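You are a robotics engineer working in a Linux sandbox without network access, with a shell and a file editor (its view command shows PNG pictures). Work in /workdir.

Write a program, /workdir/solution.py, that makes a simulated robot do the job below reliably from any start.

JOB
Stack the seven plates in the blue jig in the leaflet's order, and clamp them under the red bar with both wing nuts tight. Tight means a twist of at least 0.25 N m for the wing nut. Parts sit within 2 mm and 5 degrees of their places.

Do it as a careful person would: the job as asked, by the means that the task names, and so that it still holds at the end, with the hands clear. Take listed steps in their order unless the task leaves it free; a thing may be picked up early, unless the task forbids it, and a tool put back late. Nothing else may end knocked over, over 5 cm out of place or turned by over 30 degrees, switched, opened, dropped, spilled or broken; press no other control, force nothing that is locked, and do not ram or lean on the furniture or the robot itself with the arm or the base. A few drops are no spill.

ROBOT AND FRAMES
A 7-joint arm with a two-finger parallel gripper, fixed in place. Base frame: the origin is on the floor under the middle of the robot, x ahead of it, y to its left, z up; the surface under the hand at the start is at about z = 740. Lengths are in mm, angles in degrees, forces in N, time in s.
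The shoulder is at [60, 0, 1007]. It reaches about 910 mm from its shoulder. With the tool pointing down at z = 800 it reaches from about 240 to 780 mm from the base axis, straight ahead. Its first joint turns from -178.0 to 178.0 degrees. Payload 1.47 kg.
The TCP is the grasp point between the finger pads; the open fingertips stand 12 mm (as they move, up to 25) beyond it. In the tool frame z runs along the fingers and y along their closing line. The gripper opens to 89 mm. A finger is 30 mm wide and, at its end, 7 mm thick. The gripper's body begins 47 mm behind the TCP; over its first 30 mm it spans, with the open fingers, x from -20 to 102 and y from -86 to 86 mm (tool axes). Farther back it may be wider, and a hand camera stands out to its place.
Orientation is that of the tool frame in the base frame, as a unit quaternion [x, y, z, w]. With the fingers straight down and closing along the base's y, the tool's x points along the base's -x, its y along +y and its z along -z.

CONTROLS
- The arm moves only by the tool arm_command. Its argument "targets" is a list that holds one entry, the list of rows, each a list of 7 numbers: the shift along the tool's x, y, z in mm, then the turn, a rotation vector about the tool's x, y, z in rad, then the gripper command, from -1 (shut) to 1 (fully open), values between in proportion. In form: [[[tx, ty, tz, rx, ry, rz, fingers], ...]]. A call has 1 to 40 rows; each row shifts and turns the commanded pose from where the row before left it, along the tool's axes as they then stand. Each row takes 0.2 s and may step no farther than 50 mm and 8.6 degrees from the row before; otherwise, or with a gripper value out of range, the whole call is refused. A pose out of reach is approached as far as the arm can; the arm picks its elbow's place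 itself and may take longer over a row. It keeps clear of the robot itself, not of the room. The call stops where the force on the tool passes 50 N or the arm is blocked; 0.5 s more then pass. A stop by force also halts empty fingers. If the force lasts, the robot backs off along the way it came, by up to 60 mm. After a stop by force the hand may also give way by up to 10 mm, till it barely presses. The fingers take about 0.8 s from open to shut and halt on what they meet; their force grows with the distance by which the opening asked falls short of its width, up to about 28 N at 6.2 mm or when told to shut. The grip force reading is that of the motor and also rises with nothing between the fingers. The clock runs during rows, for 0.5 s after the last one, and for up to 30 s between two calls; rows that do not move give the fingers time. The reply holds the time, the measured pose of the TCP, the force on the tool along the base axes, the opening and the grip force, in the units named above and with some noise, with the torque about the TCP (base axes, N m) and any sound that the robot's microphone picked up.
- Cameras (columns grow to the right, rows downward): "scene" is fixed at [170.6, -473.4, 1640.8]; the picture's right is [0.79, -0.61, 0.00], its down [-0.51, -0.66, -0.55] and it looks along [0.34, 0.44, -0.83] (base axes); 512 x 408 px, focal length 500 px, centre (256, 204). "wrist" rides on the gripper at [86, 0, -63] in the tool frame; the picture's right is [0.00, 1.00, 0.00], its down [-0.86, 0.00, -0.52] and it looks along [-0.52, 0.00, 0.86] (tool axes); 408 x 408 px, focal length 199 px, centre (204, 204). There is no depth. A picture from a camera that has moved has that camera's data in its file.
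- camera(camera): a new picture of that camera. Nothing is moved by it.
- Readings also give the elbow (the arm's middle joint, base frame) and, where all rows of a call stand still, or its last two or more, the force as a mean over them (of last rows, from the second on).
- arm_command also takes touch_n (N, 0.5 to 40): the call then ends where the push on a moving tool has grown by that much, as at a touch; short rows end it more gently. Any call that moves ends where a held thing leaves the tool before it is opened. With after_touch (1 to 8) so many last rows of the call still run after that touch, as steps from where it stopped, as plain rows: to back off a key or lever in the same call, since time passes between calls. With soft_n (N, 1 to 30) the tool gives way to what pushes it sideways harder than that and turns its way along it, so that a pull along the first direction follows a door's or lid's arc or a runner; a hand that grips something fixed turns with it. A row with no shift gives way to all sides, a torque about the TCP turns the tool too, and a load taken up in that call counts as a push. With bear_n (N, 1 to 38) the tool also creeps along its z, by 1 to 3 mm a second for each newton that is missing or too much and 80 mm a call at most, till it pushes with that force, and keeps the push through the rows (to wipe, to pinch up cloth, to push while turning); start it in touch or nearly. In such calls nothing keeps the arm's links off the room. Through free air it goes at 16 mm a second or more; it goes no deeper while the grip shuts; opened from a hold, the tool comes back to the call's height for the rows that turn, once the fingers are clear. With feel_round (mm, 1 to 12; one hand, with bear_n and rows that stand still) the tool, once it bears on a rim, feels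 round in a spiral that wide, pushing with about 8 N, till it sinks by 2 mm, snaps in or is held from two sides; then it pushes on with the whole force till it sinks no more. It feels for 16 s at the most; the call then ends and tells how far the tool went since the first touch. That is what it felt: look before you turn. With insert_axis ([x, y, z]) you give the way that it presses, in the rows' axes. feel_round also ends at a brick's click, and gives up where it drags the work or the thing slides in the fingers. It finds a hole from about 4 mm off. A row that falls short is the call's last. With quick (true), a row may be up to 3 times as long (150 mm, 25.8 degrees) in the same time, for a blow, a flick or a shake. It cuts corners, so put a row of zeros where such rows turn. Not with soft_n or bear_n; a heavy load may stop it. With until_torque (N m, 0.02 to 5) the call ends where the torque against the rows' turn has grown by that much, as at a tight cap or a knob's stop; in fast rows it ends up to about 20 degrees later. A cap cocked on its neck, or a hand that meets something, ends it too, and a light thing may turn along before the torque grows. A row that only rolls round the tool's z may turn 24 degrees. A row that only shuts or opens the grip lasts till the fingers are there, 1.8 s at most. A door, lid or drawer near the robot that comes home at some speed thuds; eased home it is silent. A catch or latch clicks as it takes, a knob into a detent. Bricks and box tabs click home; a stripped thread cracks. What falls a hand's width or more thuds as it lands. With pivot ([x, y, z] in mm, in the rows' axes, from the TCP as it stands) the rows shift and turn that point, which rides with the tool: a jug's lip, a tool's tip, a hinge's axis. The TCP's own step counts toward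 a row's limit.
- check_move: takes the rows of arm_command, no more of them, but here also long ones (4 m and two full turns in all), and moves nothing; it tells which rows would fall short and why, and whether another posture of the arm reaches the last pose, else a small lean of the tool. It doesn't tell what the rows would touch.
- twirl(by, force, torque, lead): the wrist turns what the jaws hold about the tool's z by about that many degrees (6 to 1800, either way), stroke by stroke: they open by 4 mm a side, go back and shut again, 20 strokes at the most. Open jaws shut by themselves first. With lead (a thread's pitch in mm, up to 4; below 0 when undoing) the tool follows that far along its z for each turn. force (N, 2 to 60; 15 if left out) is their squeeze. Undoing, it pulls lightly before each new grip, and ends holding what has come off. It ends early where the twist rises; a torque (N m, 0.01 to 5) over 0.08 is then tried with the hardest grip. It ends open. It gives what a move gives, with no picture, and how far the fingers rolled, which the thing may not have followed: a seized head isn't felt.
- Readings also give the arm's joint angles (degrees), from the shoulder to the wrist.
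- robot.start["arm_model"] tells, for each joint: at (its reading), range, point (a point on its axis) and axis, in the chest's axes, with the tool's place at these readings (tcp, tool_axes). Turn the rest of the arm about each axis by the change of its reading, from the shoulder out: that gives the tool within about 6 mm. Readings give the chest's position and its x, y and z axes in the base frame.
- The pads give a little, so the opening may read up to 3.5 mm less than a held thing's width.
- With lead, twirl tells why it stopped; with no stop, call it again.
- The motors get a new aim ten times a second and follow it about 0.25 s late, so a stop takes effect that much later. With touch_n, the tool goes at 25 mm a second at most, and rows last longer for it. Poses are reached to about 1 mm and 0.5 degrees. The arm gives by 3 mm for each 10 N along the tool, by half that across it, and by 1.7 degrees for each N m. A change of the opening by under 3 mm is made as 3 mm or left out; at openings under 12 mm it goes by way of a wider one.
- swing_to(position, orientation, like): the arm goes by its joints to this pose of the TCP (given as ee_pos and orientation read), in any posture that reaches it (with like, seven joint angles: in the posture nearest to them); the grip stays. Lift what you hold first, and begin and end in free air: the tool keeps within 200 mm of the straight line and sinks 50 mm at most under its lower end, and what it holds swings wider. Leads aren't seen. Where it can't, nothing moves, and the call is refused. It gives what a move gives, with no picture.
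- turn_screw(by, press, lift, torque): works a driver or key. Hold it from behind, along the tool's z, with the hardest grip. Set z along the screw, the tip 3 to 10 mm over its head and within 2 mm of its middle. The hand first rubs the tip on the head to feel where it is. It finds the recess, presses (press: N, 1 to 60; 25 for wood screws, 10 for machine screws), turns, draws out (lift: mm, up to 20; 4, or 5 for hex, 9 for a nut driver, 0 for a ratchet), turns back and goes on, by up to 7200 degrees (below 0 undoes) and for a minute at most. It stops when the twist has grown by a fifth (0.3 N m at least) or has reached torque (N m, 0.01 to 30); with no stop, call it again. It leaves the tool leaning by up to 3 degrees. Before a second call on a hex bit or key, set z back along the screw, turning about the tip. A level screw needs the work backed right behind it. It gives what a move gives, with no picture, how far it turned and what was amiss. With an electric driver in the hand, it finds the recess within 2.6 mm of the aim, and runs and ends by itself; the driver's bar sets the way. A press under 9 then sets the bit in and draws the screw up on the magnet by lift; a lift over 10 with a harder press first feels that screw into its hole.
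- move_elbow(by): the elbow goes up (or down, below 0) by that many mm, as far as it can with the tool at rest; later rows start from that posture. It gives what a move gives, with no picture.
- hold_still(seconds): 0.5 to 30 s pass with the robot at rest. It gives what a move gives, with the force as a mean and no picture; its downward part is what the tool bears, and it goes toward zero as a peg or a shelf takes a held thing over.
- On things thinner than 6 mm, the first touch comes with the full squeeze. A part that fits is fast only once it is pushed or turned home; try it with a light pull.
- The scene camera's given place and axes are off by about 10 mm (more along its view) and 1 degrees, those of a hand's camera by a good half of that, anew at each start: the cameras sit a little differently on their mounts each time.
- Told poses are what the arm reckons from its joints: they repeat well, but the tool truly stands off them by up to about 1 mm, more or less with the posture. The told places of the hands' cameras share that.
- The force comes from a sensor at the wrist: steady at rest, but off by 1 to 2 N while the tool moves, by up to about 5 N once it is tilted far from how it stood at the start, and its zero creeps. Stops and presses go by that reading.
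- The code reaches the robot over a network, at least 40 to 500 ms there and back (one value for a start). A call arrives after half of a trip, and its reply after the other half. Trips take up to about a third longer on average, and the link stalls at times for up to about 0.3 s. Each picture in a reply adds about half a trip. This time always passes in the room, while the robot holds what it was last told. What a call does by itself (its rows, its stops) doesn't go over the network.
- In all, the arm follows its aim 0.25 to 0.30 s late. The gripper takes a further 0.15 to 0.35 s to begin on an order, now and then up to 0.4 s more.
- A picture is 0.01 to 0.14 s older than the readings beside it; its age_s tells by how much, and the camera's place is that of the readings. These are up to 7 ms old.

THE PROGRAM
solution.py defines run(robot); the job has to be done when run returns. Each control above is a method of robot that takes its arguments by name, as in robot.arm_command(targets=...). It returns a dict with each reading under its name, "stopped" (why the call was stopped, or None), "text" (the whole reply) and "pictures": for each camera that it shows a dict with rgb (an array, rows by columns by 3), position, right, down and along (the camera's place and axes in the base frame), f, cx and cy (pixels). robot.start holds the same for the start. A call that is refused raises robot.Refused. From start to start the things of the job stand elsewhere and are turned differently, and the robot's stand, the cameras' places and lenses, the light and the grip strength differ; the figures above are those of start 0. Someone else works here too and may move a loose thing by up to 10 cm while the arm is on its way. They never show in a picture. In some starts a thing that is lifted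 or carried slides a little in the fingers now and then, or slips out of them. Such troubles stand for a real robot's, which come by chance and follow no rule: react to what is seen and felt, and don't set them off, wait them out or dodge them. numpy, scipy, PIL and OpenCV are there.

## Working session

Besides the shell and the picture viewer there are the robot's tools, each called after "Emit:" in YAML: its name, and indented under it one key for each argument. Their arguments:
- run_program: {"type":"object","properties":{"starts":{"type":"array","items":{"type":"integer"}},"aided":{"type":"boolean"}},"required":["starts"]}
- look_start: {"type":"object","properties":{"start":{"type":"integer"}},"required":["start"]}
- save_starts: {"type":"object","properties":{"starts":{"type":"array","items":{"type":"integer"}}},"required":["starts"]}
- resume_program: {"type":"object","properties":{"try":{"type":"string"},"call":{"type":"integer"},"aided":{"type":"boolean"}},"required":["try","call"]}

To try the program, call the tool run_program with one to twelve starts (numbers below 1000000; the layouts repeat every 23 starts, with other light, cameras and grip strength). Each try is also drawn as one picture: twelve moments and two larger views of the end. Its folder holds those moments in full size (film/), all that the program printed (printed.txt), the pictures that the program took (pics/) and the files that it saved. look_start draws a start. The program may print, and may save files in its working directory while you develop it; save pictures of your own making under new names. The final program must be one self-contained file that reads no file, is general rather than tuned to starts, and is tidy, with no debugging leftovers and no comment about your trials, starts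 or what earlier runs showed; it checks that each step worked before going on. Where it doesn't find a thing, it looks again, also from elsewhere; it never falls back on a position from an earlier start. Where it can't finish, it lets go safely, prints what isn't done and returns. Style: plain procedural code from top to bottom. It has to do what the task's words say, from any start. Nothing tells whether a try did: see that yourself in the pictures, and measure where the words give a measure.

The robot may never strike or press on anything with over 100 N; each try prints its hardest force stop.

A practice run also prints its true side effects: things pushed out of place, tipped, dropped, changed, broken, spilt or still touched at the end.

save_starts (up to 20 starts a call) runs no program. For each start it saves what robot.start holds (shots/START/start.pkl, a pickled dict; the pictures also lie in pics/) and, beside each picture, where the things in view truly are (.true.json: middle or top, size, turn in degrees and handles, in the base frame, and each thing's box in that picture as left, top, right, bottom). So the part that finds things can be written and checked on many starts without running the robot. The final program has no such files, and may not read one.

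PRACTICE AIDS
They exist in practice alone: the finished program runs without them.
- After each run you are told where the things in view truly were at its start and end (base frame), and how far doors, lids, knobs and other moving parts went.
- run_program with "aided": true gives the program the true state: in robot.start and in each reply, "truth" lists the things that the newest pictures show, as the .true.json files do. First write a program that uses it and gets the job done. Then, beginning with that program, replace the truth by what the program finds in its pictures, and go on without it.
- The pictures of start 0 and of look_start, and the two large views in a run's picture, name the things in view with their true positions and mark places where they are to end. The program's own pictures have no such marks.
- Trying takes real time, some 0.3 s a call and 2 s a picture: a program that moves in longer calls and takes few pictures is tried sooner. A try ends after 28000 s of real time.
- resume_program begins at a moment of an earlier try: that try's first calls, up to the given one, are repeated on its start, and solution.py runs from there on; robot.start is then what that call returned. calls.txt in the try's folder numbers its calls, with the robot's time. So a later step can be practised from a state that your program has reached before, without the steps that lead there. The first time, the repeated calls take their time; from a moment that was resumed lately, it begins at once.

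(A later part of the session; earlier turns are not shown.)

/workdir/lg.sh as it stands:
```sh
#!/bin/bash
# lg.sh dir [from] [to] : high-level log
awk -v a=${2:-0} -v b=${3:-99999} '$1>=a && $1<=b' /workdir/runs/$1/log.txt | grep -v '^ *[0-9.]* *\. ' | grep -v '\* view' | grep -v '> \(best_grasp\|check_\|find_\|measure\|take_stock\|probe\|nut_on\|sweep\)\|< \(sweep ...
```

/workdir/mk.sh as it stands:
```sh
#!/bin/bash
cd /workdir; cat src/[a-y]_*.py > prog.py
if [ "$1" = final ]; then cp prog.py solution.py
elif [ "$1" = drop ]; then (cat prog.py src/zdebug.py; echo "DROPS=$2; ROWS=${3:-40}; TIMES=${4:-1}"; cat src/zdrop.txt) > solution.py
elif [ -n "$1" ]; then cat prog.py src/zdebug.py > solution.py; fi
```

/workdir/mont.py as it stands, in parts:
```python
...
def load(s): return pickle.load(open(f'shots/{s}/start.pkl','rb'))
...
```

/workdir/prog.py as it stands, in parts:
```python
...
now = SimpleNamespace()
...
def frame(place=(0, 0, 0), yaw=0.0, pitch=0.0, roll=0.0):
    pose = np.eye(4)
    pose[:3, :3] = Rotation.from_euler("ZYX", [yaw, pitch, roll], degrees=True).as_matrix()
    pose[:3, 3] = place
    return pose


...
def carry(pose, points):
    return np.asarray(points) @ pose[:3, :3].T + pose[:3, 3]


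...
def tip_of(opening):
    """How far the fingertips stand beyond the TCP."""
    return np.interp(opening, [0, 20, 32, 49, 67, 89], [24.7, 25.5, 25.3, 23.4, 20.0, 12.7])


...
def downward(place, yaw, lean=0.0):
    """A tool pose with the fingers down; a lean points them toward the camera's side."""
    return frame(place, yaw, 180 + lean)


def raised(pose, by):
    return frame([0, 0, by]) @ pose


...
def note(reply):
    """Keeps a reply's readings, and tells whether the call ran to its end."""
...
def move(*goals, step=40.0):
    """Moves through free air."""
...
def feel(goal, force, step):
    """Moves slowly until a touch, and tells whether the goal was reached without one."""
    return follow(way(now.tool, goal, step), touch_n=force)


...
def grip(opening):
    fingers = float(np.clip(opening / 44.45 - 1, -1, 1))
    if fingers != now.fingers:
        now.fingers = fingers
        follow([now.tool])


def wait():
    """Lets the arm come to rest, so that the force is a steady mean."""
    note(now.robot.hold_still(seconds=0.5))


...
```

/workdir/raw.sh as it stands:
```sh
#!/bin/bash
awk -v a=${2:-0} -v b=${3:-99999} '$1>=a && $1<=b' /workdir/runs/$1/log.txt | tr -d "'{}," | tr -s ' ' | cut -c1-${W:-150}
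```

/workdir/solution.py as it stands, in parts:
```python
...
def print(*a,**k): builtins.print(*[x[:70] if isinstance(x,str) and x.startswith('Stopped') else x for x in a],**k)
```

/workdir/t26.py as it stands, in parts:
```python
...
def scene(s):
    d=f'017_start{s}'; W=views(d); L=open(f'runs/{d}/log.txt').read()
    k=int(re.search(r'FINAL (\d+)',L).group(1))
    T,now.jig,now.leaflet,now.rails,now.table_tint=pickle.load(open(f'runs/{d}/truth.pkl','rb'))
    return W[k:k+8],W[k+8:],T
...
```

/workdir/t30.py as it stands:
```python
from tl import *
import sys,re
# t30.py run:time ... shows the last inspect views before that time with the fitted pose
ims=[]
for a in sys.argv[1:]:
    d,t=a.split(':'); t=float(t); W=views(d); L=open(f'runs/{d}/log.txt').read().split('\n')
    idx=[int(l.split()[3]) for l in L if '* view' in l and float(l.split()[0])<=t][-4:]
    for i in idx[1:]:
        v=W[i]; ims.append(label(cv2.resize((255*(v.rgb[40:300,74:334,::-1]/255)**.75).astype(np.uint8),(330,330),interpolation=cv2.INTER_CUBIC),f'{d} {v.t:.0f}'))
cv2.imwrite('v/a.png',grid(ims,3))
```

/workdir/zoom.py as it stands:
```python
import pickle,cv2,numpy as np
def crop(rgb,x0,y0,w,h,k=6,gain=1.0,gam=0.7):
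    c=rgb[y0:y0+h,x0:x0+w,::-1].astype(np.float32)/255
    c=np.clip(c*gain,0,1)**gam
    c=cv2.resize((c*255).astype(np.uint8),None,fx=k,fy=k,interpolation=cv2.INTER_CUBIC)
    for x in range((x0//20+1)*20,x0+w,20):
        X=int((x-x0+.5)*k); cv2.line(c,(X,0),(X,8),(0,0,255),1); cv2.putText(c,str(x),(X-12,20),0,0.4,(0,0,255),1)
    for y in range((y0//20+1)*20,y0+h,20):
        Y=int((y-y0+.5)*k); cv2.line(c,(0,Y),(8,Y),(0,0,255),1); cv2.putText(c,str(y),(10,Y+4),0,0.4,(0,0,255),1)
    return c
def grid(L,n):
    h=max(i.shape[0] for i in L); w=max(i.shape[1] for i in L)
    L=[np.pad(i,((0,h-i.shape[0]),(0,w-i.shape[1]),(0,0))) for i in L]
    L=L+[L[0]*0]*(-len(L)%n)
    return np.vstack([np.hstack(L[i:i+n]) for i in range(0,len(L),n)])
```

```bash
cd /workdir && export OMP_NUM_THREADS=1 OPENBLAS_NUM_THREADS=1 && cat tl.py && cat src/b_edge.py src/c_find.py
```

```text
import pickle, numpy as np, cv2
from prog import *
import prog
from zoom import grid
def tool_of(r):
    T=np.eye(4); T[:3,:3]=Rotation.from_quat(r['orientation']).as_matrix(); T[:3,3]=r['ee_pos']; return T
def V(s): 
    v=digest(s[2],tool_of(s[1]),s[1]['opening']); v.tag=s[0]; v.opening=s[1]['opening']; return v
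M0=nudge(np.r_[2.25,3.21,-.2,np.radians([.27,-.88,.09])])
def vec(T): return np.r_[T[:3,3],Rotation.from_matrix(T[:3,:3]).as_euler('ZYX',degrees=True)].round(2)
def draw(v,items,size=352,pad=8,gam=.75):
    px=[outline_of(s,p,v)[1] for s,p in items]; A=np.vstack(px) if px and len(np.vstack(px)) else np.array([[0,0],[407,407]])
    c=(A.min(0)+A.max(0))/2; h=np.ptp(A,axis=0).max()/2+pad; k=size/2/h
    M=np.array([[k,0,size/2-k*c[0]],[0,k,size/2-k*c[1]]])
    im=cv2.warpAffine(((v.rgb[:,:,::-1]/255)**gam*255).astype(np.uint8),M,(size,size),flags=cv2.INTER_CUBIC)
    for P in px:
        for q in P@M[:,:2].T+M[:,2]: cv2.circle(im,tuple((q*16).astype(int)),14,(0,255,0),-1,cv2.LINE_AA,4)
    return im
def label(im,t): cv2.putText(im,str(t),(3,14),0,.45,(0,255,255),1); return im
np.set_printoptions(suppress=True,linewidth=170,precision=2)
def views(d):
    R=pickle.load(open(f'/workdir/runs/{d}/views.pkl','rb')); out=[]
    class L:
        def __len__(s): return len(R)
        def __getitem__(s,i):
            if isinstance(i,slice): return [s[k] for k in range(*i.indices(len(R)))]
            t,p,tool,o,m=R[i]; v=digest(p,tool,o); v.t=t; v.opening=o; v.mount=m; return v
    now.mount=R[-1][4]
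    return L()
def mvec(): return np.r_[now.mount[:3,3],np.degrees(Rotation.from_matrix(now.mount[:3,:3]).as_rotvec())].round(2)

# ---------------------------------------------------------------- fitting models to pictures

def eye_of(picture):
    eye = np.eye(4)
    eye[:3] = np.c_[picture["right"], picture["down"], picture["along"], picture["position"]]
    return eye


def digest(picture, tool, opening):
    """A wrist picture with its edge maps, its colours and the mask of what the hand leaves free."""
    rgb = picture["rgb"].astype(np.float32)
    view = SimpleNamespace(rgb=rgb, eye=eye_of(picture), tool=tool, f=picture["f"],
                           centre=np.array([picture["cx"], picture["cy"]]) - 0.5)
    grey = rgb.mean(2)
    view.bands = np.dstack([grey, rgb[..., 0] - rgb[..., 1], rgb[..., 2] - rgb[..., 1]])
    smooth = cv2.GaussianBlur(view.bands, (0, 0), 0.7)
    gx, gy = (cv2.Sobel(smooth, -1, *way, scale=0.125) for way in ((1, 0), (0, 1)))
    xx, xy, yy = (gx * gx).sum(2), (gx * gy).sum(2), (gy * gy).sum(2)
    view.faint = 1.5 * np.sqrt(np.median(xx + yy)) + 0.008 * cv2.blur(grey, (7, 7))
    view.grain = np.dstack([xx - yy, 2 * xy]) / (xx + yy + view.faint ** 2)[..., None]
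    light = np.log(np.maximum(cv2.GaussianBlur(rgb, (0, 0), 0.6) - 0.6 * np.percentile(grey, 2), 8))
    view.tint = np.dstack([light[..., 0] - light[..., 1], light[..., 2] - light[..., 1],
                           light.mean(2)])
    view.free = np.zeros(grey.shape, np.uint8)
    view.free[2:int(0.9 * len(grey)), 2:-2] = 1
    for side in (1, -1):
        outline = project(view, carry(tool, finger(opening + 1, side)))
        cv2.fillConvexPoly(view.free, cv2.convexHull(outline.round().astype(np.int32)), 0)
    return view


def in_camera(view, points):
    eye = view.eye @ now.mount
    return (points - eye[:3, 3]) @ eye[:3, :3]


def project(view, points):
    local = in_camera(view, points)
    return local[..., :2] / np.maximum(local[..., 2:], 1) * view.f + view.centre


def sample(image, pixels, how=cv2.INTER_LINEAR):
    """Values of an image at an N x M array of pixel places."""
    return cv2.remap(image, pixels.astype(np.float32), None, how)


def outline_of(shape, pose, view):
    """The edge points that a view shows: their model places, pixels and normals in the picture."""
    eye = carry(np.linalg.inv(pose), (view.eye @ now.mount)[:3, 3])
    facing_a = ((eye - shape.point) * shape.face_a).sum(1) > 0
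    facing_b = ((eye - shape.point) * shape.face_b).sum(1) > 0
    sharp = (shape.face_a * shape.face_b).sum(1) < 0.85
    shown = (facing_a != facing_b) | (facing_a & sharp)
    point, along = shape.point[shown], shape.along[shown]
    pixel = project(view, carry(pose, point))
    shown = sample(view.free, pixel[None], cv2.INTER_NEAREST)[0] > 0
    for planes in shape.faces:
        start = planes[:, :3] @ eye + planes[:, 3] + 0.1
        fall = (eye - point) @ planes[:, :3].T + 1e-9
        enter = np.where(fall > 0, start / fall, 0).max(1)
        leave = np.where(fall < 0, start / fall, 1).min(1)
        shown &= enter >= np.minimum(leave, 1)
    way = (project(view, carry(pose, point + along)) - pixel)[shown]
    normal = way[:, ::-1] * [-1, 1] / (np.linalg.norm(way, axis=1, keepdims=True) + 1e-9)
    return point[shown], pixel[shown], normal


def agreement(grain, pixels, normal):
    """From -1 to 1: how well the picture's edges at N x M pixels run the way of N normals."""
    twice = np.c_[normal[:, 0] ** 2 - normal[:, 1] ** 2, 2 * normal[:, 0] * normal[:, 1]]
    return (sample(grain, pixels) * twice[:, None]).sum(2)


def support(shape, pose, view):
    """From 0 to 1: how well the picture bears out the outline, both along and across a model."""
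    point, pixel, normal = outline_of(shape, pose, view)
    if len(point) <= 20:
        return 0.0
    score = agreement(view.grain, pixel[:, None], normal)[:, 0]
    length = np.diff(project(view, carry(pose, [[0, 0, 0], [1, 0, 0]])), axis=0)[0]
    sides = np.abs(normal @ length) < 0.7 * np.linalg.norm(length)
    return np.sqrt(np.prod([max(0, score[part].sum()) / (part.sum() + 1) for part in (sides, ~sides)]))


def scan(shape, poses, views, span, step=1.0):
    """Tries each pose at all shifts up to span along its own axes, and returns the best."""
    steps = [np.arange(-round(s / step), round(s / step) + 1) * step for s in span]
    shifts = np.stack(np.meshgrid(*steps), -1).reshape(-1, 3)
    scores = np.zeros((len(poses), len(shifts)))
    for (pose, score), view in product(zip(poses, scores), views):
        point, _, normal = outline_of(shape, pose, view)
        if len(point) > 20:
            some = slice(None, None, 1 + len(point) // 200)
            moved = carry(pose, point[some])[:, None] + shifts @ pose[:3, :3].T
            agreed = agreement(view.grain, project(view, moved), normal[some])
            score += agreed.mean(0) * np.sqrt(len(point))
    i, k = np.unravel_index(scores.argmax(), scores.shape)
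    return poses[i] @ frame(shifts[k])


def nearest_edges(view, pixel, normal, reach):
    """For each outline point, the distance to a strong edge near it and that edge's weight."""
    steps = np.arange(-reach - 1, reach + 1.01, 0.5)
    line = pixel[:, None] + steps[:, None] * normal[:, None]
    aside = (normal[:, ::-1] * [-1, 1])[:, None]
    profile = sum(sample(view.bands, line + k * aside, cv2.INTER_CUBIC) for k in (-1, 0, 1)) / 3
    slope = np.linalg.norm(profile[:, 2:] - profile[:, :-2], axis=2)
    left, middle, right, steps = slope[:, :-2], slope[:, 1:-1], slope[:, 2:], steps[2:-2]
    strength = middle ** 2 / (middle ** 2 + 4 * sample(view.faint, pixel[:, None]) ** 2)
    strength *= (middle >= left) & (middle >= right)
    pick = np.arange(len(pixel)), (strength * np.exp(-(steps / reach) ** 2)).argmax(1)
    part = 0.25 * (left - right) / np.minimum(left - 2 * middle + right, -1e-6)
    return steps[pick[1]] + part[pick].clip(-0.25, 0.25), strength[pick]


def fit(shape, pose, views, leeway, mount_leeway=(1e-4,) * 6, reaches=(3, 3, 2, 2, 2, 1.5)):
    """Draws a pose, and if asked the camera's mount, onto the edges in the views.

    A leeway tells how far the guess may be off: three shifts and three turns, in its own axes.
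    """
    prior = 1 / (np.r_[leeway, mount_leeway] * np.tile([1, 1, 1, *np.radians([1, 1, 1])], 2)) ** 2
    guess, mount, change = pose, now.mount, np.zeros(12)
    for reach in reaches:
        rows, gaps, weights = [np.zeros((0, 12))], [[]], [[]]
        for view in views:
            point, pixel, normal = outline_of(shape, pose, view)
            if len(point) > 20:
                gap, weight = nearest_edges(view, pixel, normal, reach)
                local = in_camera(view, carry(pose, point))
                depth = local[:, 2:]
                pull = np.c_[normal, -(normal * local[:, :2] / depth).sum(1)] * view.f / depth
                own = pull @ (view.eye @ now.mount)[:3, :3].T @ pose[:3, :3]
                rows.append(np.c_[own, np.cross(point, own), -pull, np.cross(pull, local)])
                gaps.append(gap)
                weights.append(weight)
        rows, gaps, weights = np.vstack(rows), np.hstack(gaps), np.hstack(weights)
        step = np.zeros(12)
        for _ in range(4):
            trust = weights / (1 + ((gaps - rows @ step) / (0.3 * reach)) ** 2)
            step = np.linalg.solve((rows.T * trust) @ rows + np.diag(prior),
                                   (rows.T * trust) @ gaps - prior * change)
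        change += step
        pose = guess @ nudge(change[:6])
        now.mount = mount @ nudge(change[6:])
    return pose


# ---------------------------------------------------------------- finding things on the table

def learn_table(views):
    """Takes the colour of the table top as the reference for all other colours."""
    middle = MAP[40:260:4, 110:530:4]
    tints = []
    for view in views:
        pixels = project(view, middle)
        tints.append(sample(view.tint, pixels)[sample(view.free, pixels, cv2.INTER_NEAREST) > 0])
    now.table_tint = np.median(np.vstack(tints), 0)


def colour_of(tint):
    """The place in COLOURS of the nearest colour."""
    richness = np.clip((now.table_tint[0] - now.table_tint[1]) / 0.39, 0.6, 1.5)
    own = (tint - now.table_tint)[..., None, :2] / richness
    return ((own - list(COLOURS.values())) ** 2).sum(-1).argmin(-1)


def shows(view, colours):
    """The mask of the pixels that have one of these colours."""
    wanted = [list(COLOURS).index(name) for name in colours]
    return np.isin(colour_of(view.tint), wanted).astype(np.float32)


def plan_of(views, masks, height):
    """A plan of the table at a height: the share of the views whose masks are on there."""
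    hits, looks = np.zeros((2, *MAP.shape[:2]), np.float32)
    for view, mask in zip(views, masks):
        pixels = project(view, MAP + [0, 0, height])
        free = sample(cv2.erode(view.free, np.ones((9, 9))), pixels, cv2.INTER_NEAREST)
        weight = free * np.linalg.norm(MAP - view.eye[:3, 3], axis=2) ** -2 * 1e5
        hits += weight * sample(mask, pixels)
        looks += weight
    return hits / (looks + 0.01)


def colour_map(views, colours, height):
    return plan_of(views, [shows(view, colours) for view in views], height)


def patches(plan, inside, around, yaws, count, spacing):
    """The best poses for a patch whose inside is on in the plan and whose surround is off.

    Both are rectangles (x from, x to, y from, y to) in the patch's frame.
    """
    half = int(np.hypot(*np.abs(around).reshape(2, 2).max(1)) / CELL) + 1
    grid = np.mgrid[-half:half + 1, -half:half + 1] * CELL
    best, best_yaw = np.full(plan.shape, -1.0), np.zeros(plan.shape)
    for yaw in yaws:
        x, y = np.tensordot(frame(yaw=-yaw)[:2, :2], grid, 1)
        core, whole = ((x >= r[0]) & (x <= r[1]) & (y >= r[2]) & (y <= r[3])
                       for r in (inside, around))
        kernel = core / core.sum() - 1.7 * (whole & ~core) / (whole & ~core).sum()
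        score = cv2.filter2D(plan, -1, kernel.astype(np.float32), borderType=cv2.BORDER_REPLICATE)
        best_yaw[score > best] = yaw
        best = np.maximum(best, score)
    found = []
    while len(found) < count and best.max() > 0.06:
        cell = np.unravel_index(best.argmax(), best.shape)
        found.append(frame(MAP[cell], best_yaw[cell]))
        best[np.linalg.norm(MAP - MAP[cell], axis=2) < spacing] = -1
    return found


def best_views(shape, pose, views, count):
    """The views that show most of a thing, and from nearest."""
    shown = [len(outline_of(shape, pose, view)[0]) for view in views]
    worth = [n / np.linalg.norm(view.eye[:3, 3] - pose[:3, 3]) for n, view in zip(shown, views)]
    return [views[i] for i in np.argsort(worth)[::-1][:count] if shown[i] > max(20, 0.6 * max(shown))]


def borne_out(part, views):
    """How well the views that show a part best bear out its pose."""
    shape = KINDS[part.name].shape
    scores = sorted(support(shape, part.pose, view) for view in best_views(shape, part.pose, views, 3))
    return np.mean(scores[-2:] or 0)


def find_jig(views):
    plan = colour_map(views, ["grey", "slate", "blue"], 13) + colour_map(views, ["slate"], 13)
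    best, top = None, 0.3
    for guess in patches(plan, (-98, 98, -42, 42), (-114, 114, -58, 58), range(0, 180, 5), 3, 80):
        for view in best_views(JIG, guess, views, 2):
            pose = scan(JIG, [guess @ frame(yaw=a) for a in range(-4, 5, 2)], [view], (14, 14, 0))
            pose = fit(JIG, pose, [view], (5, 5, 5, 1, 1, 3))
            if support(JIG, pose, view) > top:
                best, top = level(pose, TABLE), support(JIG, pose, view)
    return best


def find_leaflet(views):
    """The middle of the leaflet's foot, with x pointing to its back."""
    plan = colour_map(views, ["grey", "slate", "blue", "red"], 0)
    plan[MAP[..., 0] < now.jig[0, 3] + 50] = 0
    found = patches(plan, (0, 24, -210, 210), (-24, 24, -240, 240), range(-40, 41, 2), 1, 100)
    return found[0] if found else frame([now.jig[0, 3] + 150, now.jig[1, 3], TABLE])


def face_tint(part, pose, view):
    """The colour of a slab's top face."""
    spots = box(np.linspace(-0.35, 0.35, 15) * part.length, (-7, 0, 7), [part.height])
    return np.median(sample(view.tint, project(view, carry(pose, spots))[None])[0], 0)


def lying(part, guess, views, heights=(0, REST_HEIGHT)):
    """Fits a part that lies flat near the guess, on the table or on a rest."""
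    turns = range(0, 180, 8) if part is KINDS["nut"] else range(-6, 7, 2)
    poses = [level(guess, TABLE + height) @ frame(yaw=turn) for height in heights for turn in turns]
    pose = scan(part.shape, poses, views, (9, 9, 0))
    return fit(part.shape, pose, views, (3, 3, 0.1, 0.1, 0.1, 5))


def covers(pose, xs, ys, points):
    """Whether points lie over a rectangle in a pose's frame."""
    local = carry(np.linalg.inv(pose), points)
    return ((local[..., 0] > xs[0]) & (local[..., 0] < xs[1])
            & (local[..., 1] > ys[0]) & (local[..., 1] < ys[1]))


def find_shapes(part, colours, views, count, heights, others=()):
    """The poses of all flat-lying things of a part's shape that show one of these colours."""
    length, width = part.length / 2, part.width / 2
    taken = covers(now.jig, (-100, 100), (-45, 45), MAP)
    taken |= covers(now.leaflet, (-2, 400), (-230, 230), MAP)
    for name, pose in others:
        taken |= covers(pose, np.array([-0.55, 0.55]) * KINDS[name].length, (-20, 20), MAP)
    found = []
    for colour in colours:
        plan = np.sqrt(colour_map(views, [colour], 16)) * ~taken
        if part is KINDS["nut"]:
            guesses = patches(plan, (-12, 12, -12, 12), (-30, 30, -30, 30), [0], 6 * count, 30)
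        else:
            guesses = patches(plan, (-length, length, -width, width),
                              (-length - 10, length + 10, -width - 10, width + 10),
                              range(0, 180, 5), 2 * count + 2, 35)
        for guess in guesses:
            near = best_views(part.shape, guess, views, 3)
            if near:
                pose = lying(part, guess, near, heights)
                found.append((np.mean(sorted(support(part.shape, pose, v) for v in near)[-2:]), pose))
    kept = []
    for score, pose in sorted(found, key=lambda entry: -entry[0]):
        middle = carry(pose, box(np.linspace(-0.8, 0.8, 9) * length, [0], [0]))
        if score > part.proof and not any(
                covers(other, (-length, length), (-width - 6, width + 6), middle).any()
                for other in kept):
            kept.append(pose)
    return kept


def find_parts(views):
    """All loose parts that the views show, each with its kind and pose."""
    names, plate = list(COLOURS), KINDS["bright"]
    parts, greys = [], []
    for pose in find_shapes(plate, ["grey", "copper", "blue"], views, 4, (0, 4, 14, 18)):
        tints = np.array([face_tint(plate, pose, view)
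                          for view in best_views(plate.shape, pose, views, 8)])
        colours = [names[i] for i in colour_of(tints)]
        if "copper" in colours or "wood" in colours:
            parts.append(("copper", pose))
        elif "blue" in colours:
            parts.append(("blued", pose))
        elif "grey" in colours:
            greys.append((np.median(tints[:, 2]) - now.table_tint[2], pose))
    greys.sort(key=lambda entry: entry[0])
    blacks = now.todo.count("black")
    if len(greys) != blacks + now.todo.count("bright"):
        blacks = sum(shade < -0.4 for shade, _ in greys)
    parts += [("black" if i < blacks else "bright", pose) for i, (_, pose) in enumerate(greys)]
    parts = [(name, lying(KINDS[name], pose, best_views(plate.shape, pose, views, 3)))
             for name, pose in parts]
    parts += [("bar", pose) for pose in find_shapes(KINDS["bar"], ["red"], views, 1, (0, 14))[:1]]
    parts += [("nut", pose) for pose in find_shapes(KINDS["nut"], ["grey"], views, 2, [0], parts)[:2]]
    return [SimpleNamespace(name=name, pose=pose) for name, pose in parts]
```

```bash
cd /workdir && export OMP_NUM_THREADS=1 OPENBLAS_NUM_THREADS=1 && python3 t30.py 021_start12:1607 021_start12:1713 && echo ok
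```

```text
ok
```

View /workdir/v/a.png

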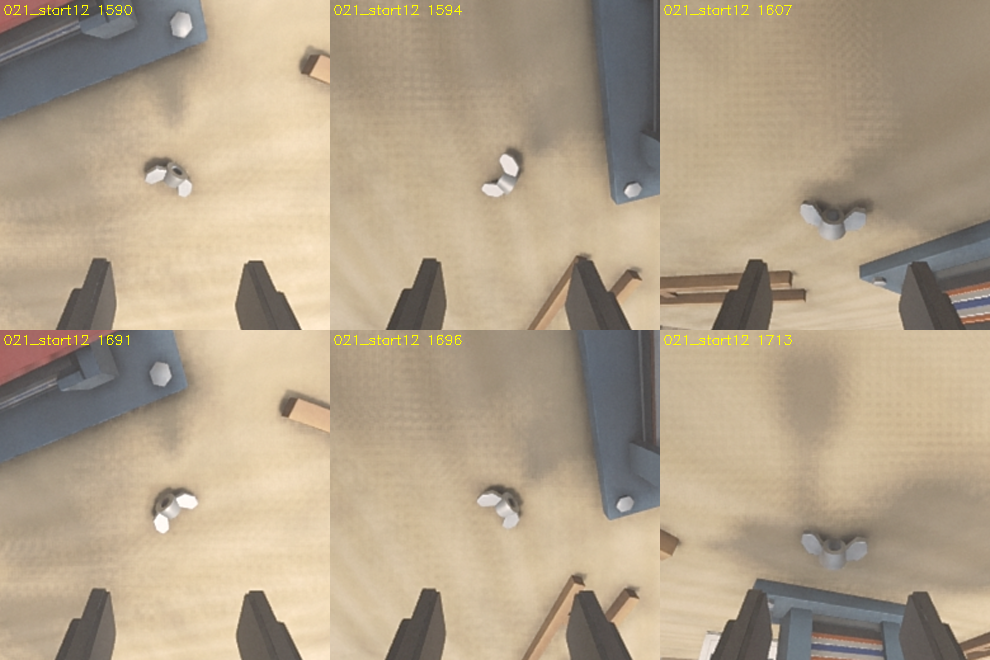

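```bash
cd /workdir && W=190 ./raw.sh 021_start12 1727 1900 | grep -v "view" | sed 's/stops so far.*//; s/mean force.*//' | head -70
```

```text
 1727.2 . 701 [474.9 -153.2 792.8 22.5 24.2] F [1.4 -0.4 -0.6] T [0.18 0.21 0.14] o 16.9 j3 -25 j7 77 
 1727.2 < take None name: nut pose: [-10.1 -0.4 24.7 128.5 80.2]
 1727.2 > set_aside
 1735.8 . 702 [464.6 -149.9 798.0 159.6 49.8] F [1.3 0.0 0.1] T [0.18 0.24 0.04] o 16.9 j3 114 j7 55 
 1739.3 . 703 [466.2 -150.0 780.0 159.7 50.1] F [1.0 0.7 0.9] T [0.14 0.13 0.0] o 16.9 j3 118 j7 55 stopped in row 13: the force on the tool changed by as much as was asked; the commanded po
 1740.6 . 704 [466.3 -150.1 783.1 159.7 50.1] F [1.4 0.4 -0.1] T [0.13 0.22 -0.02] o 16.9 j3 118 j7 55 
 1742.2 . 705 [466.4 -150.0 783.0 159.7 50.1] F [1.5 0.4 0.2] T [0.12 0.22 -0.02] o 30.4 j3 118 j7 55 
 1744.3 . 706 [437.4 -139.6 808.5 159.7 50.1] F [1.4 0.3 -0.1] T [0.11 0.16 -0.01] o 30.4 j3 112 j7 53 
 1744.3 > inspect nut [482.8 -156.2 765.4]
 1745.9 . 707 [437.6 -139.6 808.5 159.7 50.1] F [1.3 0.4 0.0] T [0.11 0.17 -0.01] o 56.4 j3 112 j7 53 
 1745.9 > unwind
 1749.4 . 708 [449.4 -70.2 1070.4 159.4 0.1] F [0.8 0.2 -0.5] T [0.03 0.15 0.05] o 56.4 j3 87 j7 153 
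 1754.3 . 709 [449.9 -69.3 1069.5 179.9 0.3] F [0.9 -0.2 -0.1] T [0.1 0.15 0.06] o 56.4 j3 -2 j7 -10 
 1754.3 < unwind None 
 1758.6 . 710 [483.4 -156.6 880.7 69.9 0.3] F [1.2 -0.2 -0.4] T [0.09 0.2 0.05] o 56.4 j3 -1 j7 90 
 1763.1 . 712 [482.6 -157.0 880.2 159.5 0.2] F [1.4 -0.3 -0.1] T [0.12 0.22 0.05] o 56.4 j3 0 j7 0 
 1767.7 . 714 [482.7 -156.7 880.2 -110.0 0.2] F [1.3 -0.1 -0.3] T [0.07 0.19 0.06] o 56.4 j3 2 j7 -90 
 1767.7 < hunt [490.3 -165.8 752.1 -78.1 73.0] 
 1767.7 < inspect None (0.62 [490.2 -165.3 751.3 -86.4 74.9] np.float64(-0.26))
 1767.7 < set_aside None 
 1767.7 > take nut
 1767.7 > best_grasp name: nut pose: [490.2 -165.3 751.3 -86.4 74.9]
 1767.7 < best_grasp cost: 113.29 width: 36.8 twist: 0 rough: True tool: [502.1 -154.7 766.4 -100.8 8.0] 
 1775.9 . 716 [482.7 -156.7 880.2 -110.0 0.2] F [1.3 -0.1 -0.2] T [0.07 0.2 0.06] o 56.4 j3 2 j7 -90 
 1778.3 . 717 [503.6 -147.6 820.4 -101.1 8.2] F [1.1 -0.5 -0.3] T [0.12 0.18 0.02] o 56.4 j3 3 j7 -84 
 1778.3 > check_place name: nut pose: [490.2 -165.3 751.3 -86.4 74.9]
 1778.3 < check_place True [0.51]
 1778.3 > best_grasp name: nut pose: [490.2 -165.3 751.3 -86.4 74.9]
 1778.3 < best_grasp cost: 113.29 width: 36.8 twist: 0 rough: True tool: [502.1 -154.7 766.4 -100.8 8.0] 
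 1780.3 . 719 [501.8 -151.7 795.2 -101.1 8.2] F [1.3 -0.2 -0.2] T [0.07 0.23 0.0] o 56.4 j3 2 j7 -83 
 1781.7 . 720 [503.6 -152.0 789.8 -100.5 8.1] F [1.0 0.0 -0.6] T [0.03 0.17 0.02] o 56.4 j3 2 j7 -84 
 1783.0 . 721 [502.7 -150.9 788.9 -101.1 8.2] F [1.1 -0.3 -0.2] T [0.1 0.2 0.02] o 56.4 j3 2 j7 -83 
 1784.4 . 722 [502.8 -152.5 789.1 -100.5 7.8] F [1.1 -0.1 -0.1] T [0.07 0.19 0.03] o 56.4 j3 2 j7 -84 
 1785.7 . 723 [503.2 -151.1 787.9 -101.1 8.1] F [1.4 -0.3 -0.1] T [0.11 0.24 0.01] o 56.4 j3 2 j7 -83 
 1787.1 . 724 [501.9 -151.7 787.9 -100.8 7.9] F [1.3 -0.2 -0.3] T [0.07 0.23 0.01] o 56.4 j3 2 j7 -83 
 1789.8 . 725 [502.1 -154.5 767.2 -100.8 7.9] F [1.2 -0.3 -0.3] T [0.09 0.2 0.02] o 56.4 j3 2 j7 -83 
 1791.8 . 726 [504.2 -154.9 772.5 -100.6 7.9] F [-0.9 1.3 10.0] T [0.12 0.28 0.05] o 16.1 j3 2 j7 -83 
 1793.7 . 727 [502.3 -154.7 791.9 -100.8 7.9] F [1.1 -0.2 -0.3] T [0.07 0.19 0.02] o 12.5 j3 2 j7 -84 
 1793.7 < take None name: nut pose: [-9.8 -6.9 22.7 10.6 80.6]
 1793.7 > set_aside
 1800.8 . 728 [485.0 -150.2 800.8 160.5 50.2] F [1.6 0.3 -0.3] T [0.13 0.23 -0.01] o 12.5 j3 54 j7 -37 
 1805.1 . 729 [486.1 -149.8 776.2 160.4 50.4] F [1.5 0.4 0.8] T [0.18 0.26 0.01] o 12.5 j3 49 j7 -38 stopped in row 16: the force on the tool changed by as much as was asked; the commanded p
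 1806.4 . 730 [485.3 -149.8 779.7 161.0 50.0] F [1.4 0.2 -0.3] T [0.15 0.2 0.0] o 12.5 j3 50 j7 -38 
 1808.0 . 731 [485.3 -149.9 779.7 161.0 50.0] F [1.4 0.1 0.1] T [0.15 0.2 0.01] o 26.5 j3 50 j7 -38 
 1810.1 . 732 [456.2 -140.5 805.0 161.0 50.0] F [1.1 0.1 0.0] T [0.16 0.17 0.03] o 26.5 j3 54 j7 -34 
 1810.1 > inspect nut [502.6 -155.7 759.0]
 1811.8 . 733 [456.3 -140.5 804.9 161.0 50.0] F [1.1 0.0 0.0] T [0.16 0.17 0.03] o 55.6 j3 54 j7 -34 
 1817.5 . 734 [503.2 -155.2 880.2 70.3 0.4] F [1.1 -0.5 -0.3] T [0.14 0.18 0.06] o 55.6 j3 100 j7 66 
 1817.5 > unwind
 1820.5 . 736 [449.7 -78.5 1069.9 70.3 0.5] F [1.5 0.0 -0.3] T [0.08 0.23 0.04] o 55.6 j3 56 j7 72 
 1823.2 . 737 [450.4 -77.4 1069.8 -180.0 0.1] F [1.2 -0.2 -0.5] T [0.11 0.2 0.05] o 55.6 j3 -3 j7 -11 
 1823.2 < unwind None 
 1825.9 . 738 [501.9 -155.8 880.4 160.7 0.3] F [1.0 -0.4 0.1] T [0.12 0.16 0.06] o 55.6 j3 -7 j7 -1 
 1830.5 . 740 [502.9 -156.4 880.5 -109.6 0.2] F [1.0 -0.6 -0.2] T [0.15 0.16 0.04] o 55.6 j3 -2 j7 -90 
 1830.5 < hunt [511.1 -154.1 754.6 144.1 68.2] 
 1830.5 < inspect None (0.62 [511.5 -153.4 750.8 133.3 76.1] np.float64(-0.24))
 1830.5 < set_aside None 
 1830.5 > take nut
 1830.5 > best_grasp name: nut pose: [511.5 -153.4 750.8 133.3 76.1]
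 1830.5 < best_grasp cost: 102.49 width: 41.26 twist: 0 rough: True tool: [505.8 -173.0 766.9 72.3 24.0] 
 1838.7 . 742 [502.9 -156.3 880.4 -109.6 0.2] F [1.0 -0.6 -0.2] T [0.15 0.17 0.05] o 58.5 j3 -2 j7 -90 
 1845.7 . 743 [498.1 -194.5 817.3 72.5 24.3] F [1.2 -0.4 -0.1] T [0.17 0.16 0.17] o 58.5 j3 -17 j7 50 
 1845.7 > check_place name: nut pose: [511.5 -153.4 750.8 133.3 76.1]
 1845.7 < check_place True [0.56]
 1845.7 > best_grasp name: nut pose: [511.5 -153.4 750.8 133.3 76.1]
 1845.7 < best_grasp cost: 102.49 width: 41.26 twist: 0 rough: True tool: [505.8 -173.0 766.9 72.3 24.0] 
 1847.6 . 745 [503.3 -182.3 793.1 72.0 23.8] F [1.2 -0.4 0.0] T [0.15 0.16 0.15] o 58.5 j3 -16 j7 49 
 1848.9 . 746 [503.4 -181.3 789.2 72.0 23.9] F [1.3 -0.4 -0.1] T [0.15 0.17 0.15] o 58.5 j3 -16 j7 48 
 1851.8 . 747 [505.7 -173.0 766.5 72.6 24.2] F [1.4 -0.6 0.1] T [0.17 0.21 0.16] o 58.5 j3 -14 j7 46 
 1854.1 . 748 [505.2 -174.2 769.5 72.6 24.1] F [1.0 -0.2 0.4] T [0.12 0.1 0.13] o 16.1 j3 -14 j7 46 stopped in row 1: the held thing left the tool; the commanded pose is now the measured one
```

```bash
cd /workdir && for s in 12 13 14 15 16 17 18 19; do echo "== $s"; ./lg.sh 021_start$s | grep -a "< take \|! take\|< inspect\|DROP\|< best_grasp.*True\|< start_nut\|! start" | sed 's/np.float64//; s/name: nut pose: //; s/None //; s/twist: 0 rough: True tool: //' | awk '/best_grasp/{g=$0; next} /take/{if(g) print g; g=""} {print}' | sed -n '/DROP nut/,$p' | cut -c1-110 | head -40; done | head -150
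```

```text
== 12
 513.8 DROP nut [586.5, -3.6, 879.0, -77.7, 0.1]
 517.5 ! start_nut a move was cut short
 581.5 < inspect (0.59, [623.2, 70.7, 750.9, -116.1, 76.3], (-0.24))
 595.7 < best_grasp cost: 119.04, width: 36.72, twist: 0, rough: True, tool: [604.2, 84.5, 765.1, 171.0, 48.0]
 607.9 ! take the fingers missed the wing nut
 607.9 ! start_nut the fingers missed the wing nut
 682.1 < inspect (0.47, [625.9, 87.3, 754.3, 49.3, 67.8], (-0.38))
 693.6 < best_grasp cost: 130.66, width: 41.21, twist: 0, rough: True, tool: [624.9, 95.3, 766.9, -72.1, 24.0]
 699.6 ! take the fingers met something over the wing nut
 699.6 ! start_nut the fingers met something over the wing nut
 764.7 < inspect (0.59, [627.3, 87.4, 751.5, -126.9, 74.1], (-0.27))
 776.5 < best_grasp cost: 113.71, width: 36.75, twist: 0, rough: True, tool: [624.7, 106.5, 767.4, -112.6, 24.
 788.3 < take name: nut, pose: [-7.7, 6.8, 30.2, -45.1, 87.9]
 824.1 < inspect (0.03, [536.8, 142.4, 782.5, 9.5, 35.6], (-0.81))
 895.7 < inspect (0.56, [591.4, 90.0, 753.9, -17.0, 71.5], (-0.32))
 907.9 < best_grasp cost: 136.76, width: 41.03, twist: 0, rough: True, tool: [592.7, 98.4, 767.0, -100.1, 24.0
 920.5 < take name: nut, pose: [-14.5, 0.1, 10.6, -87.0, 47.4]
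 956.2 < inspect (0.58, [479.9, 87.5, 740.0, -139.3, 0.0], (1.0))
 983.4 < take name: nut, pose: [0.1, -0.0, 27.0, -90.0, 0.2]
 994.8 DROP nut [605.9, -13.6, 864.6, -46.3, 0.1]
 998.5 ! start_nut a move was cut short
 1065.9 < inspect (0.0, [583.3, -3.3, 763.4, 5.0, 85.3], (0.08))
 1095.0 < inspect (0.16, [644.5, -3.8, 760.0, -9.8, 70.6], (0.33))
 1124.5 < inspect (0.04, [572.1, -166.5, 763.3, 95.7, 64.1], (0.44))
 1153.6 < inspect (0.13, [613.6, -170.5, 756.6, -14.6, 42.0], (0.74))
 1234.0 < inspect (0.64, [605.3, -13.7, 822.4, -142.4, 0.0], (1.0))
 1257.4 < take name: nut, pose: [-2.3, -0.0, 30.2, -89.8, 23.8]
 1283.1 < take name: nut, pose: [-0.6, -0.0, 26.3, -90.1, 0.1]
 1304.1 < start_nut 
 1322.8 < take name: nut, pose: [0.0, -0.0, 26.6, 90.5, 0.3]
 1334.7 DROP nut [605.4, -165.3, 853.7, -61.8, 0.1]
 1338.4 ! start_nut the wing nut has slipped out of the fingers
 1403.1 < inspect (0.15, [566.2, -2.5, 756.9, 31.3, 56.6], (0.55))
 1432.1 < inspect (0.17, [643.3, -1.9, 759.2, -8.8, 71.7], (0.31))
 1461.7 < inspect (0.65, [605.3, -165.9, 822.2, 28.1, 0.0], (1.0))
 1487.2 < take name: nut, pose: [-5.1, 0.0, 31.2, -89.9, 33.0]
 1517.5 < take name: nut, pose: [-0.2, -0.0, 26.9, -90.2, 0.2]
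 1524.6 DROP nut [605.0, -165.9, 873.2, -62.1, 0.2]
 1528.2 ! start_nut a move was cut short
 1594.3 < inspect (0.6, [485.9, -145.7, 750.3, 74.7, 76.6], (-0.23))
== 13
 416.4 DROP nut [603.6, 36.8, 856.5, -41.4, 0.3]
 419.5 ! start_nut the wing nut has slipped out of the fingers
 482.0 < inspect (0.01, [642.2, 1.2, 772.0, -84.0, 49.2], (0.65))
 509.2 < inspect (0.15, [572.2, 50.3, 753.5, 3.7, 24.7], (0.91))
 536.8 < inspect (0.08, [574.7, -53.6, 859.8, -80.0, 16.1], (-0.96))
 563.2 < inspect (0.03, [639.0, 4.7, 765.9, -79.6, 57.3], (0.54))
 638.4 < inspect (0.0, [273.6, -462.4, 891.5, 87.2, 34.5], (-0.82))
 667.2 < inspect (0.01, [250.3, 50.4, 855.6, 33.3, 60.7], (0.49))
 697.2 < inspect (0.03, [240.9, 98.0, 871.4, -106.3, 72.7], (-0.3))
 730.0 < inspect (0.02, [267.7, -151.9, 890.5, 100.9, 15.9], (-0.96))
 802.4 < inspect (0.06, [267.9, -479.3, 882.1, -97.3, 27.4], (-0.89))
 831.8 < inspect (0.0, [281.6, -172.7, 890.2, 94.1, 37.3], (-0.8))
 860.8 < inspect (0.08, [308.2, 53.4, 866.4, -33.0, 30.0], (-0.87))
 891.0 < inspect (0.01, [241.1, 120.2, 864.6, -163.1, 54.3], (-0.58))
 912.7 DROP nut [645.3, 97.2, 791.3, -96.6, 0.5]
 915.8 ! take a move was cut short
 915.8 ! start_nut a move was cut short
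 968.8 < inspect (0.55, [645.6, 95.9, 739.6, -6.7, 0.0], (1.0))
 997.3 < inspect (0.14, [643.7, 16.6, 785.4, -109.3, 29.6], (-0.87))
 1025.3 < inspect (0.11, [569.3, -117.0, 760.5, 92.7, 66.0], (0.41))
 1052.2 < inspect (0.0, [629.4, -2.0, 779.3, -170.9, 85.8], (-0.07))
 1079.3 < inspect (0.63, [604.1, 36.1, 822.4, 47.9, 0.0], (1.0))
 1089.3 < best_grasp cost: 92.0, width: 32.11, twist: 0, rough: True, tool: [604.4, 35.8, 852.7, -86.6, 0.0] 
 1098.5 < take name: nut, pose: [-0.3, 0.0, 30.4, -136.1, 0.3]
 1106.0 ! start_nut the wing nut has slipped out of the fingers
 1156.4 < inspect (0.57, [504.9, 139.9, 739.4, 179.6, 0.0], (1.0))
 1176.8 < take name: nut, pose: [0.3, 0.0, 26.2, 90.2, 0.4]
 1193.9 < start_nut 
 1211.1 < take name: nut, pose: [0.3, 0.1, 27.7, -89.8, 4.0]
 1233.6 < take name: nut, pose: [0.4, -0.0, 26.8, -90.0, 0.3]
 1237.2 DROP nut [541.9, 48.8, 880.0, -125.2, 0.2]
 1240.6 ! start_nut a move was cut short
 1294.9 < inspect (0.55, [500.6, 123.1, 749.9, 158.6, 79.7], (-0.18))
 1306.8 < best_grasp cost: 100.66, width: 41.17, twist: 0, rough: True, tool: [519.6, 131.0, 767.0, -156.1, 24
 1317.5 ! take the fingers missed the wing nut
 1317.5 ! start_nut the fingers missed the wing nut
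 1378.7 < inspect (0.01, [642.4, 9.2, 781.5, -94.7, 21.8], (-0.93))
 1404.3 < inspect (0.57, [483.3, 119.6, 750.8, -57.0, 76.1], (-0.24))
 1415.4 < best_grasp cost: 102.51, width: 41.21, twist: 0, rough: True, tool: [489.0, 139.2, 766.9, -108.4, 24
 1423.7 < take name: nut, pose: [-11.3, 0.6, 27.4, 38.9, 80.0]
== 14
 555.7 DROP nut [605.6, 37.0, 858.5, -41.1, 0.5]
 559.1 ! start_nut the wing nut has slipped out of the fingers
 622.6 < inspect (0.54, [605.5, 36.6, 822.1, -133.9, 0.0], (1.0))
 633.2 < best_grasp cost: 92.0, width: 32.1, twist: 0, rough: True, tool: [605.2, 36.5, 852.4, -88.8, 0.0] 
 647.0 < take name: nut, pose: [0.1, 0.1, 30.3, 44.3, 0.5]
 649.1 ! start_nut a move was cut short
 716.5 < inspect (0.53, [595.7, 93.4, 750.2, -51.6, 79.0], (-0.19))
 726.9 < best_grasp cost: 112.49, width: 23.09, twist: 0, rough: True, tool: [581.0, 94.0, 765.7, -90.3, 0.0] 
 741.2 < take name: nut, pose: [-0.3, 10.3, 17.2, -39.4, 79.4]
 769.6 < inspect (0.57, [443.5, 209.2, 751.1, 175.3, 75.7], (-0.25))
 781.1 < best_grasp cost: 102.68, width: 41.25, twist: 0, rough: True, tool: [436.1, 228.1, 766.9, -69.9, 24.0
 791.0 < take name: nut, pose: [-12.1, 0.4, 25.4, -125.1, 80.4]
 821.1 < inspect (0.6, [465.1, 235.4, 751.0, 122.1, 77.1], (-0.22))
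 839.5 < best_grasp cost: 101.99, width: 41.2, twist: 0, rough: True, tool: [485.3, 232.0, 766.9, 172.4, 24.0]
 850.9 < take name: nut, pose: [-12.3, -0.5, 25.0, -42.1, 79.3]
 885.6 < inspect (0.61, [509.4, 231.4, 751.2, -177.5, 75.1], (-0.26))
 898.4 < best_grasp cost: 113.24, width: 36.83, twist: 0, rough: True, tool: [518.7, 244.5, 766.4, -162.8, 8.0
 913.3 < take name: nut, pose: [-10.7, 6.9, 23.5, -10.7, 81.1]
 941.5 < inspect (0.56, [525.7, 231.8, 750.7, -158.0, 76.3], (-0.24))
 941.5 ! start_nut the wing nut does not come to lie right
 962.0 < best_grasp cost: 113.87, width: 23.43, twist: 0, rough: True, tool: [527.8, 246.3, 765.7, 173.9, 0.0]
 971.4 < take name: nut, pose: [-0.5, 10.2, 16.5, -26.6, 76.4]
 973.3 ! start_nut a move was cut short
 1032.3 < inspect (0.62, [543.4, 219.1, 740.2, 124.7, 0.0], (1.0))
 1048.0 < best_grasp cost: 121.0, width: 32.11, twist: 0, rough: True, tool: [534.3, 220.9, 775.5, 169.7, 24.0
 1061.3 < take name: nut, pose: [-6.9, -0.0, 37.5, 42.5, 24.1]
 1088.8 < inspect (0.56, [493.8, 225.0, 739.5, 28.5, 0.0], (1.0))
 1113.7 < take name: nut, pose: [-0.5, -0.0, 26.6, 90.0, 0.1]
 1116.9 DROP nut [508.7, 200.0, 880.3, 146.5, 0.3]
 1120.0 ! start_nut a move was cut short
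 1181.0 < inspect (0.38, [550.4, 273.9, 759.3, -133.5, 32.7], (0.84))
 1195.3 < best_grasp cost: 92.0, width: 19.07, twist: 0, rough: True, tool: [557.1, 278.3, 787.4, -128.3, 0.0]
 1207.5 < take name: nut, pose: [-7.7, -1.8, 28.0, 5.2, 33.0]
 1233.9 < inspect (0.5, [505.8, 208.8, 752.7, 3.2, 63.5], (-0.45))
 1245.5 < best_grasp cost: 108.77, width: 41.07, twist: 0, rough: True, tool: [502.8, 227.8, 767.0, -81.9, 24.
 1260.3 < take name: nut, pose: [-10.9, 0.3, 21.9, -49.1, 87.6]
 1289.5 < inspect (0.56, [493.6, 222.9, 739.7, -61.5, 0.0], (1.0))
 1317.0 < take name: nut, pose: [-0.2, -0.0, 26.2, -90.0, 0.1]
 1336.8 < start_nut 
 1354.8 < take name: nut, pose: [-0.1, 0.0, 26.8, 90.2, 0.2]
== 15
 411.0 DROP nut [654.6, -65.8, 856.0, -51.3, 0.1]
 413.9 ! start_nut the wing nut has slipped out of the fingers
 474.5 < inspect (0.07, [633.4, 93.6, 762.9, -17.6, 81.6], (0.15))
 501.7 < inspect (0.23, [616.2, -77.0, 756.6, 145.8, 50.5], (0.64))
 528.3 < inspect (0.11, [686.7, -22.0, 774.7, 96.5, 48.2], (-0.67))
 555.3 < inspect (0.13, [624.3, -57.7, 769.1, -61.0, 79.2], (-0.19))
 625.2 < inspect (0.08, [622.9, -54.8, 774.9, 115.2, 81.4], (0.15))
 655.0 < inspect (0.14, [617.7, 89.3, 766.1, 133.9, 43.6], (-0.72))
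 688.9 < inspect (0.24, [688.3, -82.8, 759.9, -121.1, 65.6], (0.41))
 719.4 < inspect (0.09, [624.5, -58.3, 769.6, 136.9, 68.5], (-0.37))
 787.9 < inspect (0.15, [625.5, -63.2, 759.2, -62.1, 42.1], (0.74))
 818.2 < inspect (0.19, [620.5, 102.4, 762.7, 14.3, 44.6], (-0.71))
 849.6 < inspect (0.04, [283.9, -465.0, 874.7, 57.3, 54.7], (-0.58))
 879.0 < inspect (0.01, [283.1, -286.5, 861.0, 95.3, 19.0], (-0.95))
 879.0 ! take no wing nut was found
 879.0 ! start_nut no wing nut was found
 942.3 < inspect (0.18, [618.1, 98.0, 767.7, 62.3, 30.5], (-0.86))
 969.3 < inspect (0.6, [654.8, -65.9, 821.8, -141.5, 0.0], (1.0))
 987.6 < take name: nut, pose: [-3.7, -0.0, 31.0, 89.7, 28.1]
 1012.2 < take name: nut, pose: [-0.7, 0.1, 25.4, 90.2, 0.5]
 1022.3 DROP nut [653.8, -65.3, 859.3, -51.6, 0.4]
 1025.2 ! start_nut the wing nut has slipped out of the fingers
 1082.3 < inspect (0.11, [622.3, -69.2, 778.0, -140.9, 76.5], (-0.23))
 1108.7 < inspect (0.15, [622.8, 101.9, 763.1, -23.0, 41.2], (-0.75))
 1134.7 < inspect (0.0, [689.5, -13.6, 761.7, -81.1, 31.1], (0.86))
 1160.4 < inspect (0.02, [688.7, -41.8, 766.7, 90.0, 58.7], (0.52))
```

```bash
cd /workdir && cp -r src src_bak2 && cat sub.py && cat > zexp.txt <<'EOF'

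# ---- experiment: fingertip geometry
def run(robot):
    now.robot, now.fingers, now.load = robot, 1.0, None
    now.jig, now.leaflet = None, None
    now.parts, now.fixed, now.failed, now.offsets = [], [], [], []
    note(robot.start)
    for o in (48, 20):
      grip(o)
      for lean in (0,-8,-16,-24,12,24,40,50,56):
        s=np.sin(np.radians(abs(lean)))
        g=downward([430,PLACE,740+15*s],-180,lean)@frame([0,0,-tip_of(o)])
        try:
            move(raised(g,40)); move(raised(g,6)); feel(raised(g,-10),3,0.7); wait()
            tip=carry(now.tool,[0,0,tip_of(o)])
            print(o,lean,'tip centre above table',round(tip[2]-740,2),'F',now.force.round(1),'halfwidth',round((tip[2]-740)/max(s,.01),1),'j',np.round(now.joints))
            move(raised(g,40))
        except Setback as e: print(o,lean,e)
    move(downward([430,PLACE,950],-180))
EOF
python3 - <<'EOF'
import json,glob
for s in (0,1,2):
    f=glob.glob(f'/workdir/shots/{s}/pics/*scene.true.json')
    if f:
        d=json.load(open(f[0]))
        d=d if isinstance(d,list) else d.get('things',d)
        print(s,[(t.get('name'),[round(x) for x in (t.get('middle') or t.get('top'))[:2]]) for t in d])
EOF
```

```text
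def sub(f,a,b):
    f='/workdir/src/'+f; s=open(f).read(); assert s.count(a)>=1,(f,a); open(f,'w').write(s.replace(a,b))
def between(f,a,b,new):
    f='/workdir/src/'+f; s=open(f).read(); i=s.index(a); j=s.index(b,i) if b else len(s); open(f,'w').write(s[:i]+new+s[j:])Traceback (most recent call last):
  File "<stdin>", line 7, in <module>
TypeError: 'NoneType' object is not subscriptable
```

```bash
cd /workdir && for s in 12 13 14; do W=900 ./lg.sh 021_start$s | grep -a "< take_stock\|< measure_jig\|< find_jig" | head -2; done
```

```text
 33.4 < find_jig [603.5, -98.8, 740.0, 89.4, 0.0] 
 66.2 < measure_jig True ([605.3, -89.6, 740.0, 90.0, 0.0], array([-4.61, -3.56, 2.82]), array([-0.14, -0.49, -0.7 ]), [0.68])
 27.8 < find_jig [600.7, -35.5, 740.0, 90.6, 0.0] 
 54.1 < measure_jig True ([604.3, -39.8, 740.0, 90.0, 0.0], array([ 6.1 , -2.49, 0.14]), array([ 0.45, -0.39, 0.56]), [0.64])
 30.1 < find_jig [606.2, -46.1, 740.0, 90.2, 0.0] 
 61.1 < measure_jig True ([605.3, -39.6, 740.0, 90.0, 0.0], array([ -4.3 , 3.96, -10.94]), array([ 0.37, -0.51, 0.01]), [0.64])
```

```bash
cd /workdir && ./mk.sh && (cat prog.py; echo "PLACE=-90"; sed 's/430/470/g' zexp.txt) > solution.py && echo ok
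```

```text
ok
```

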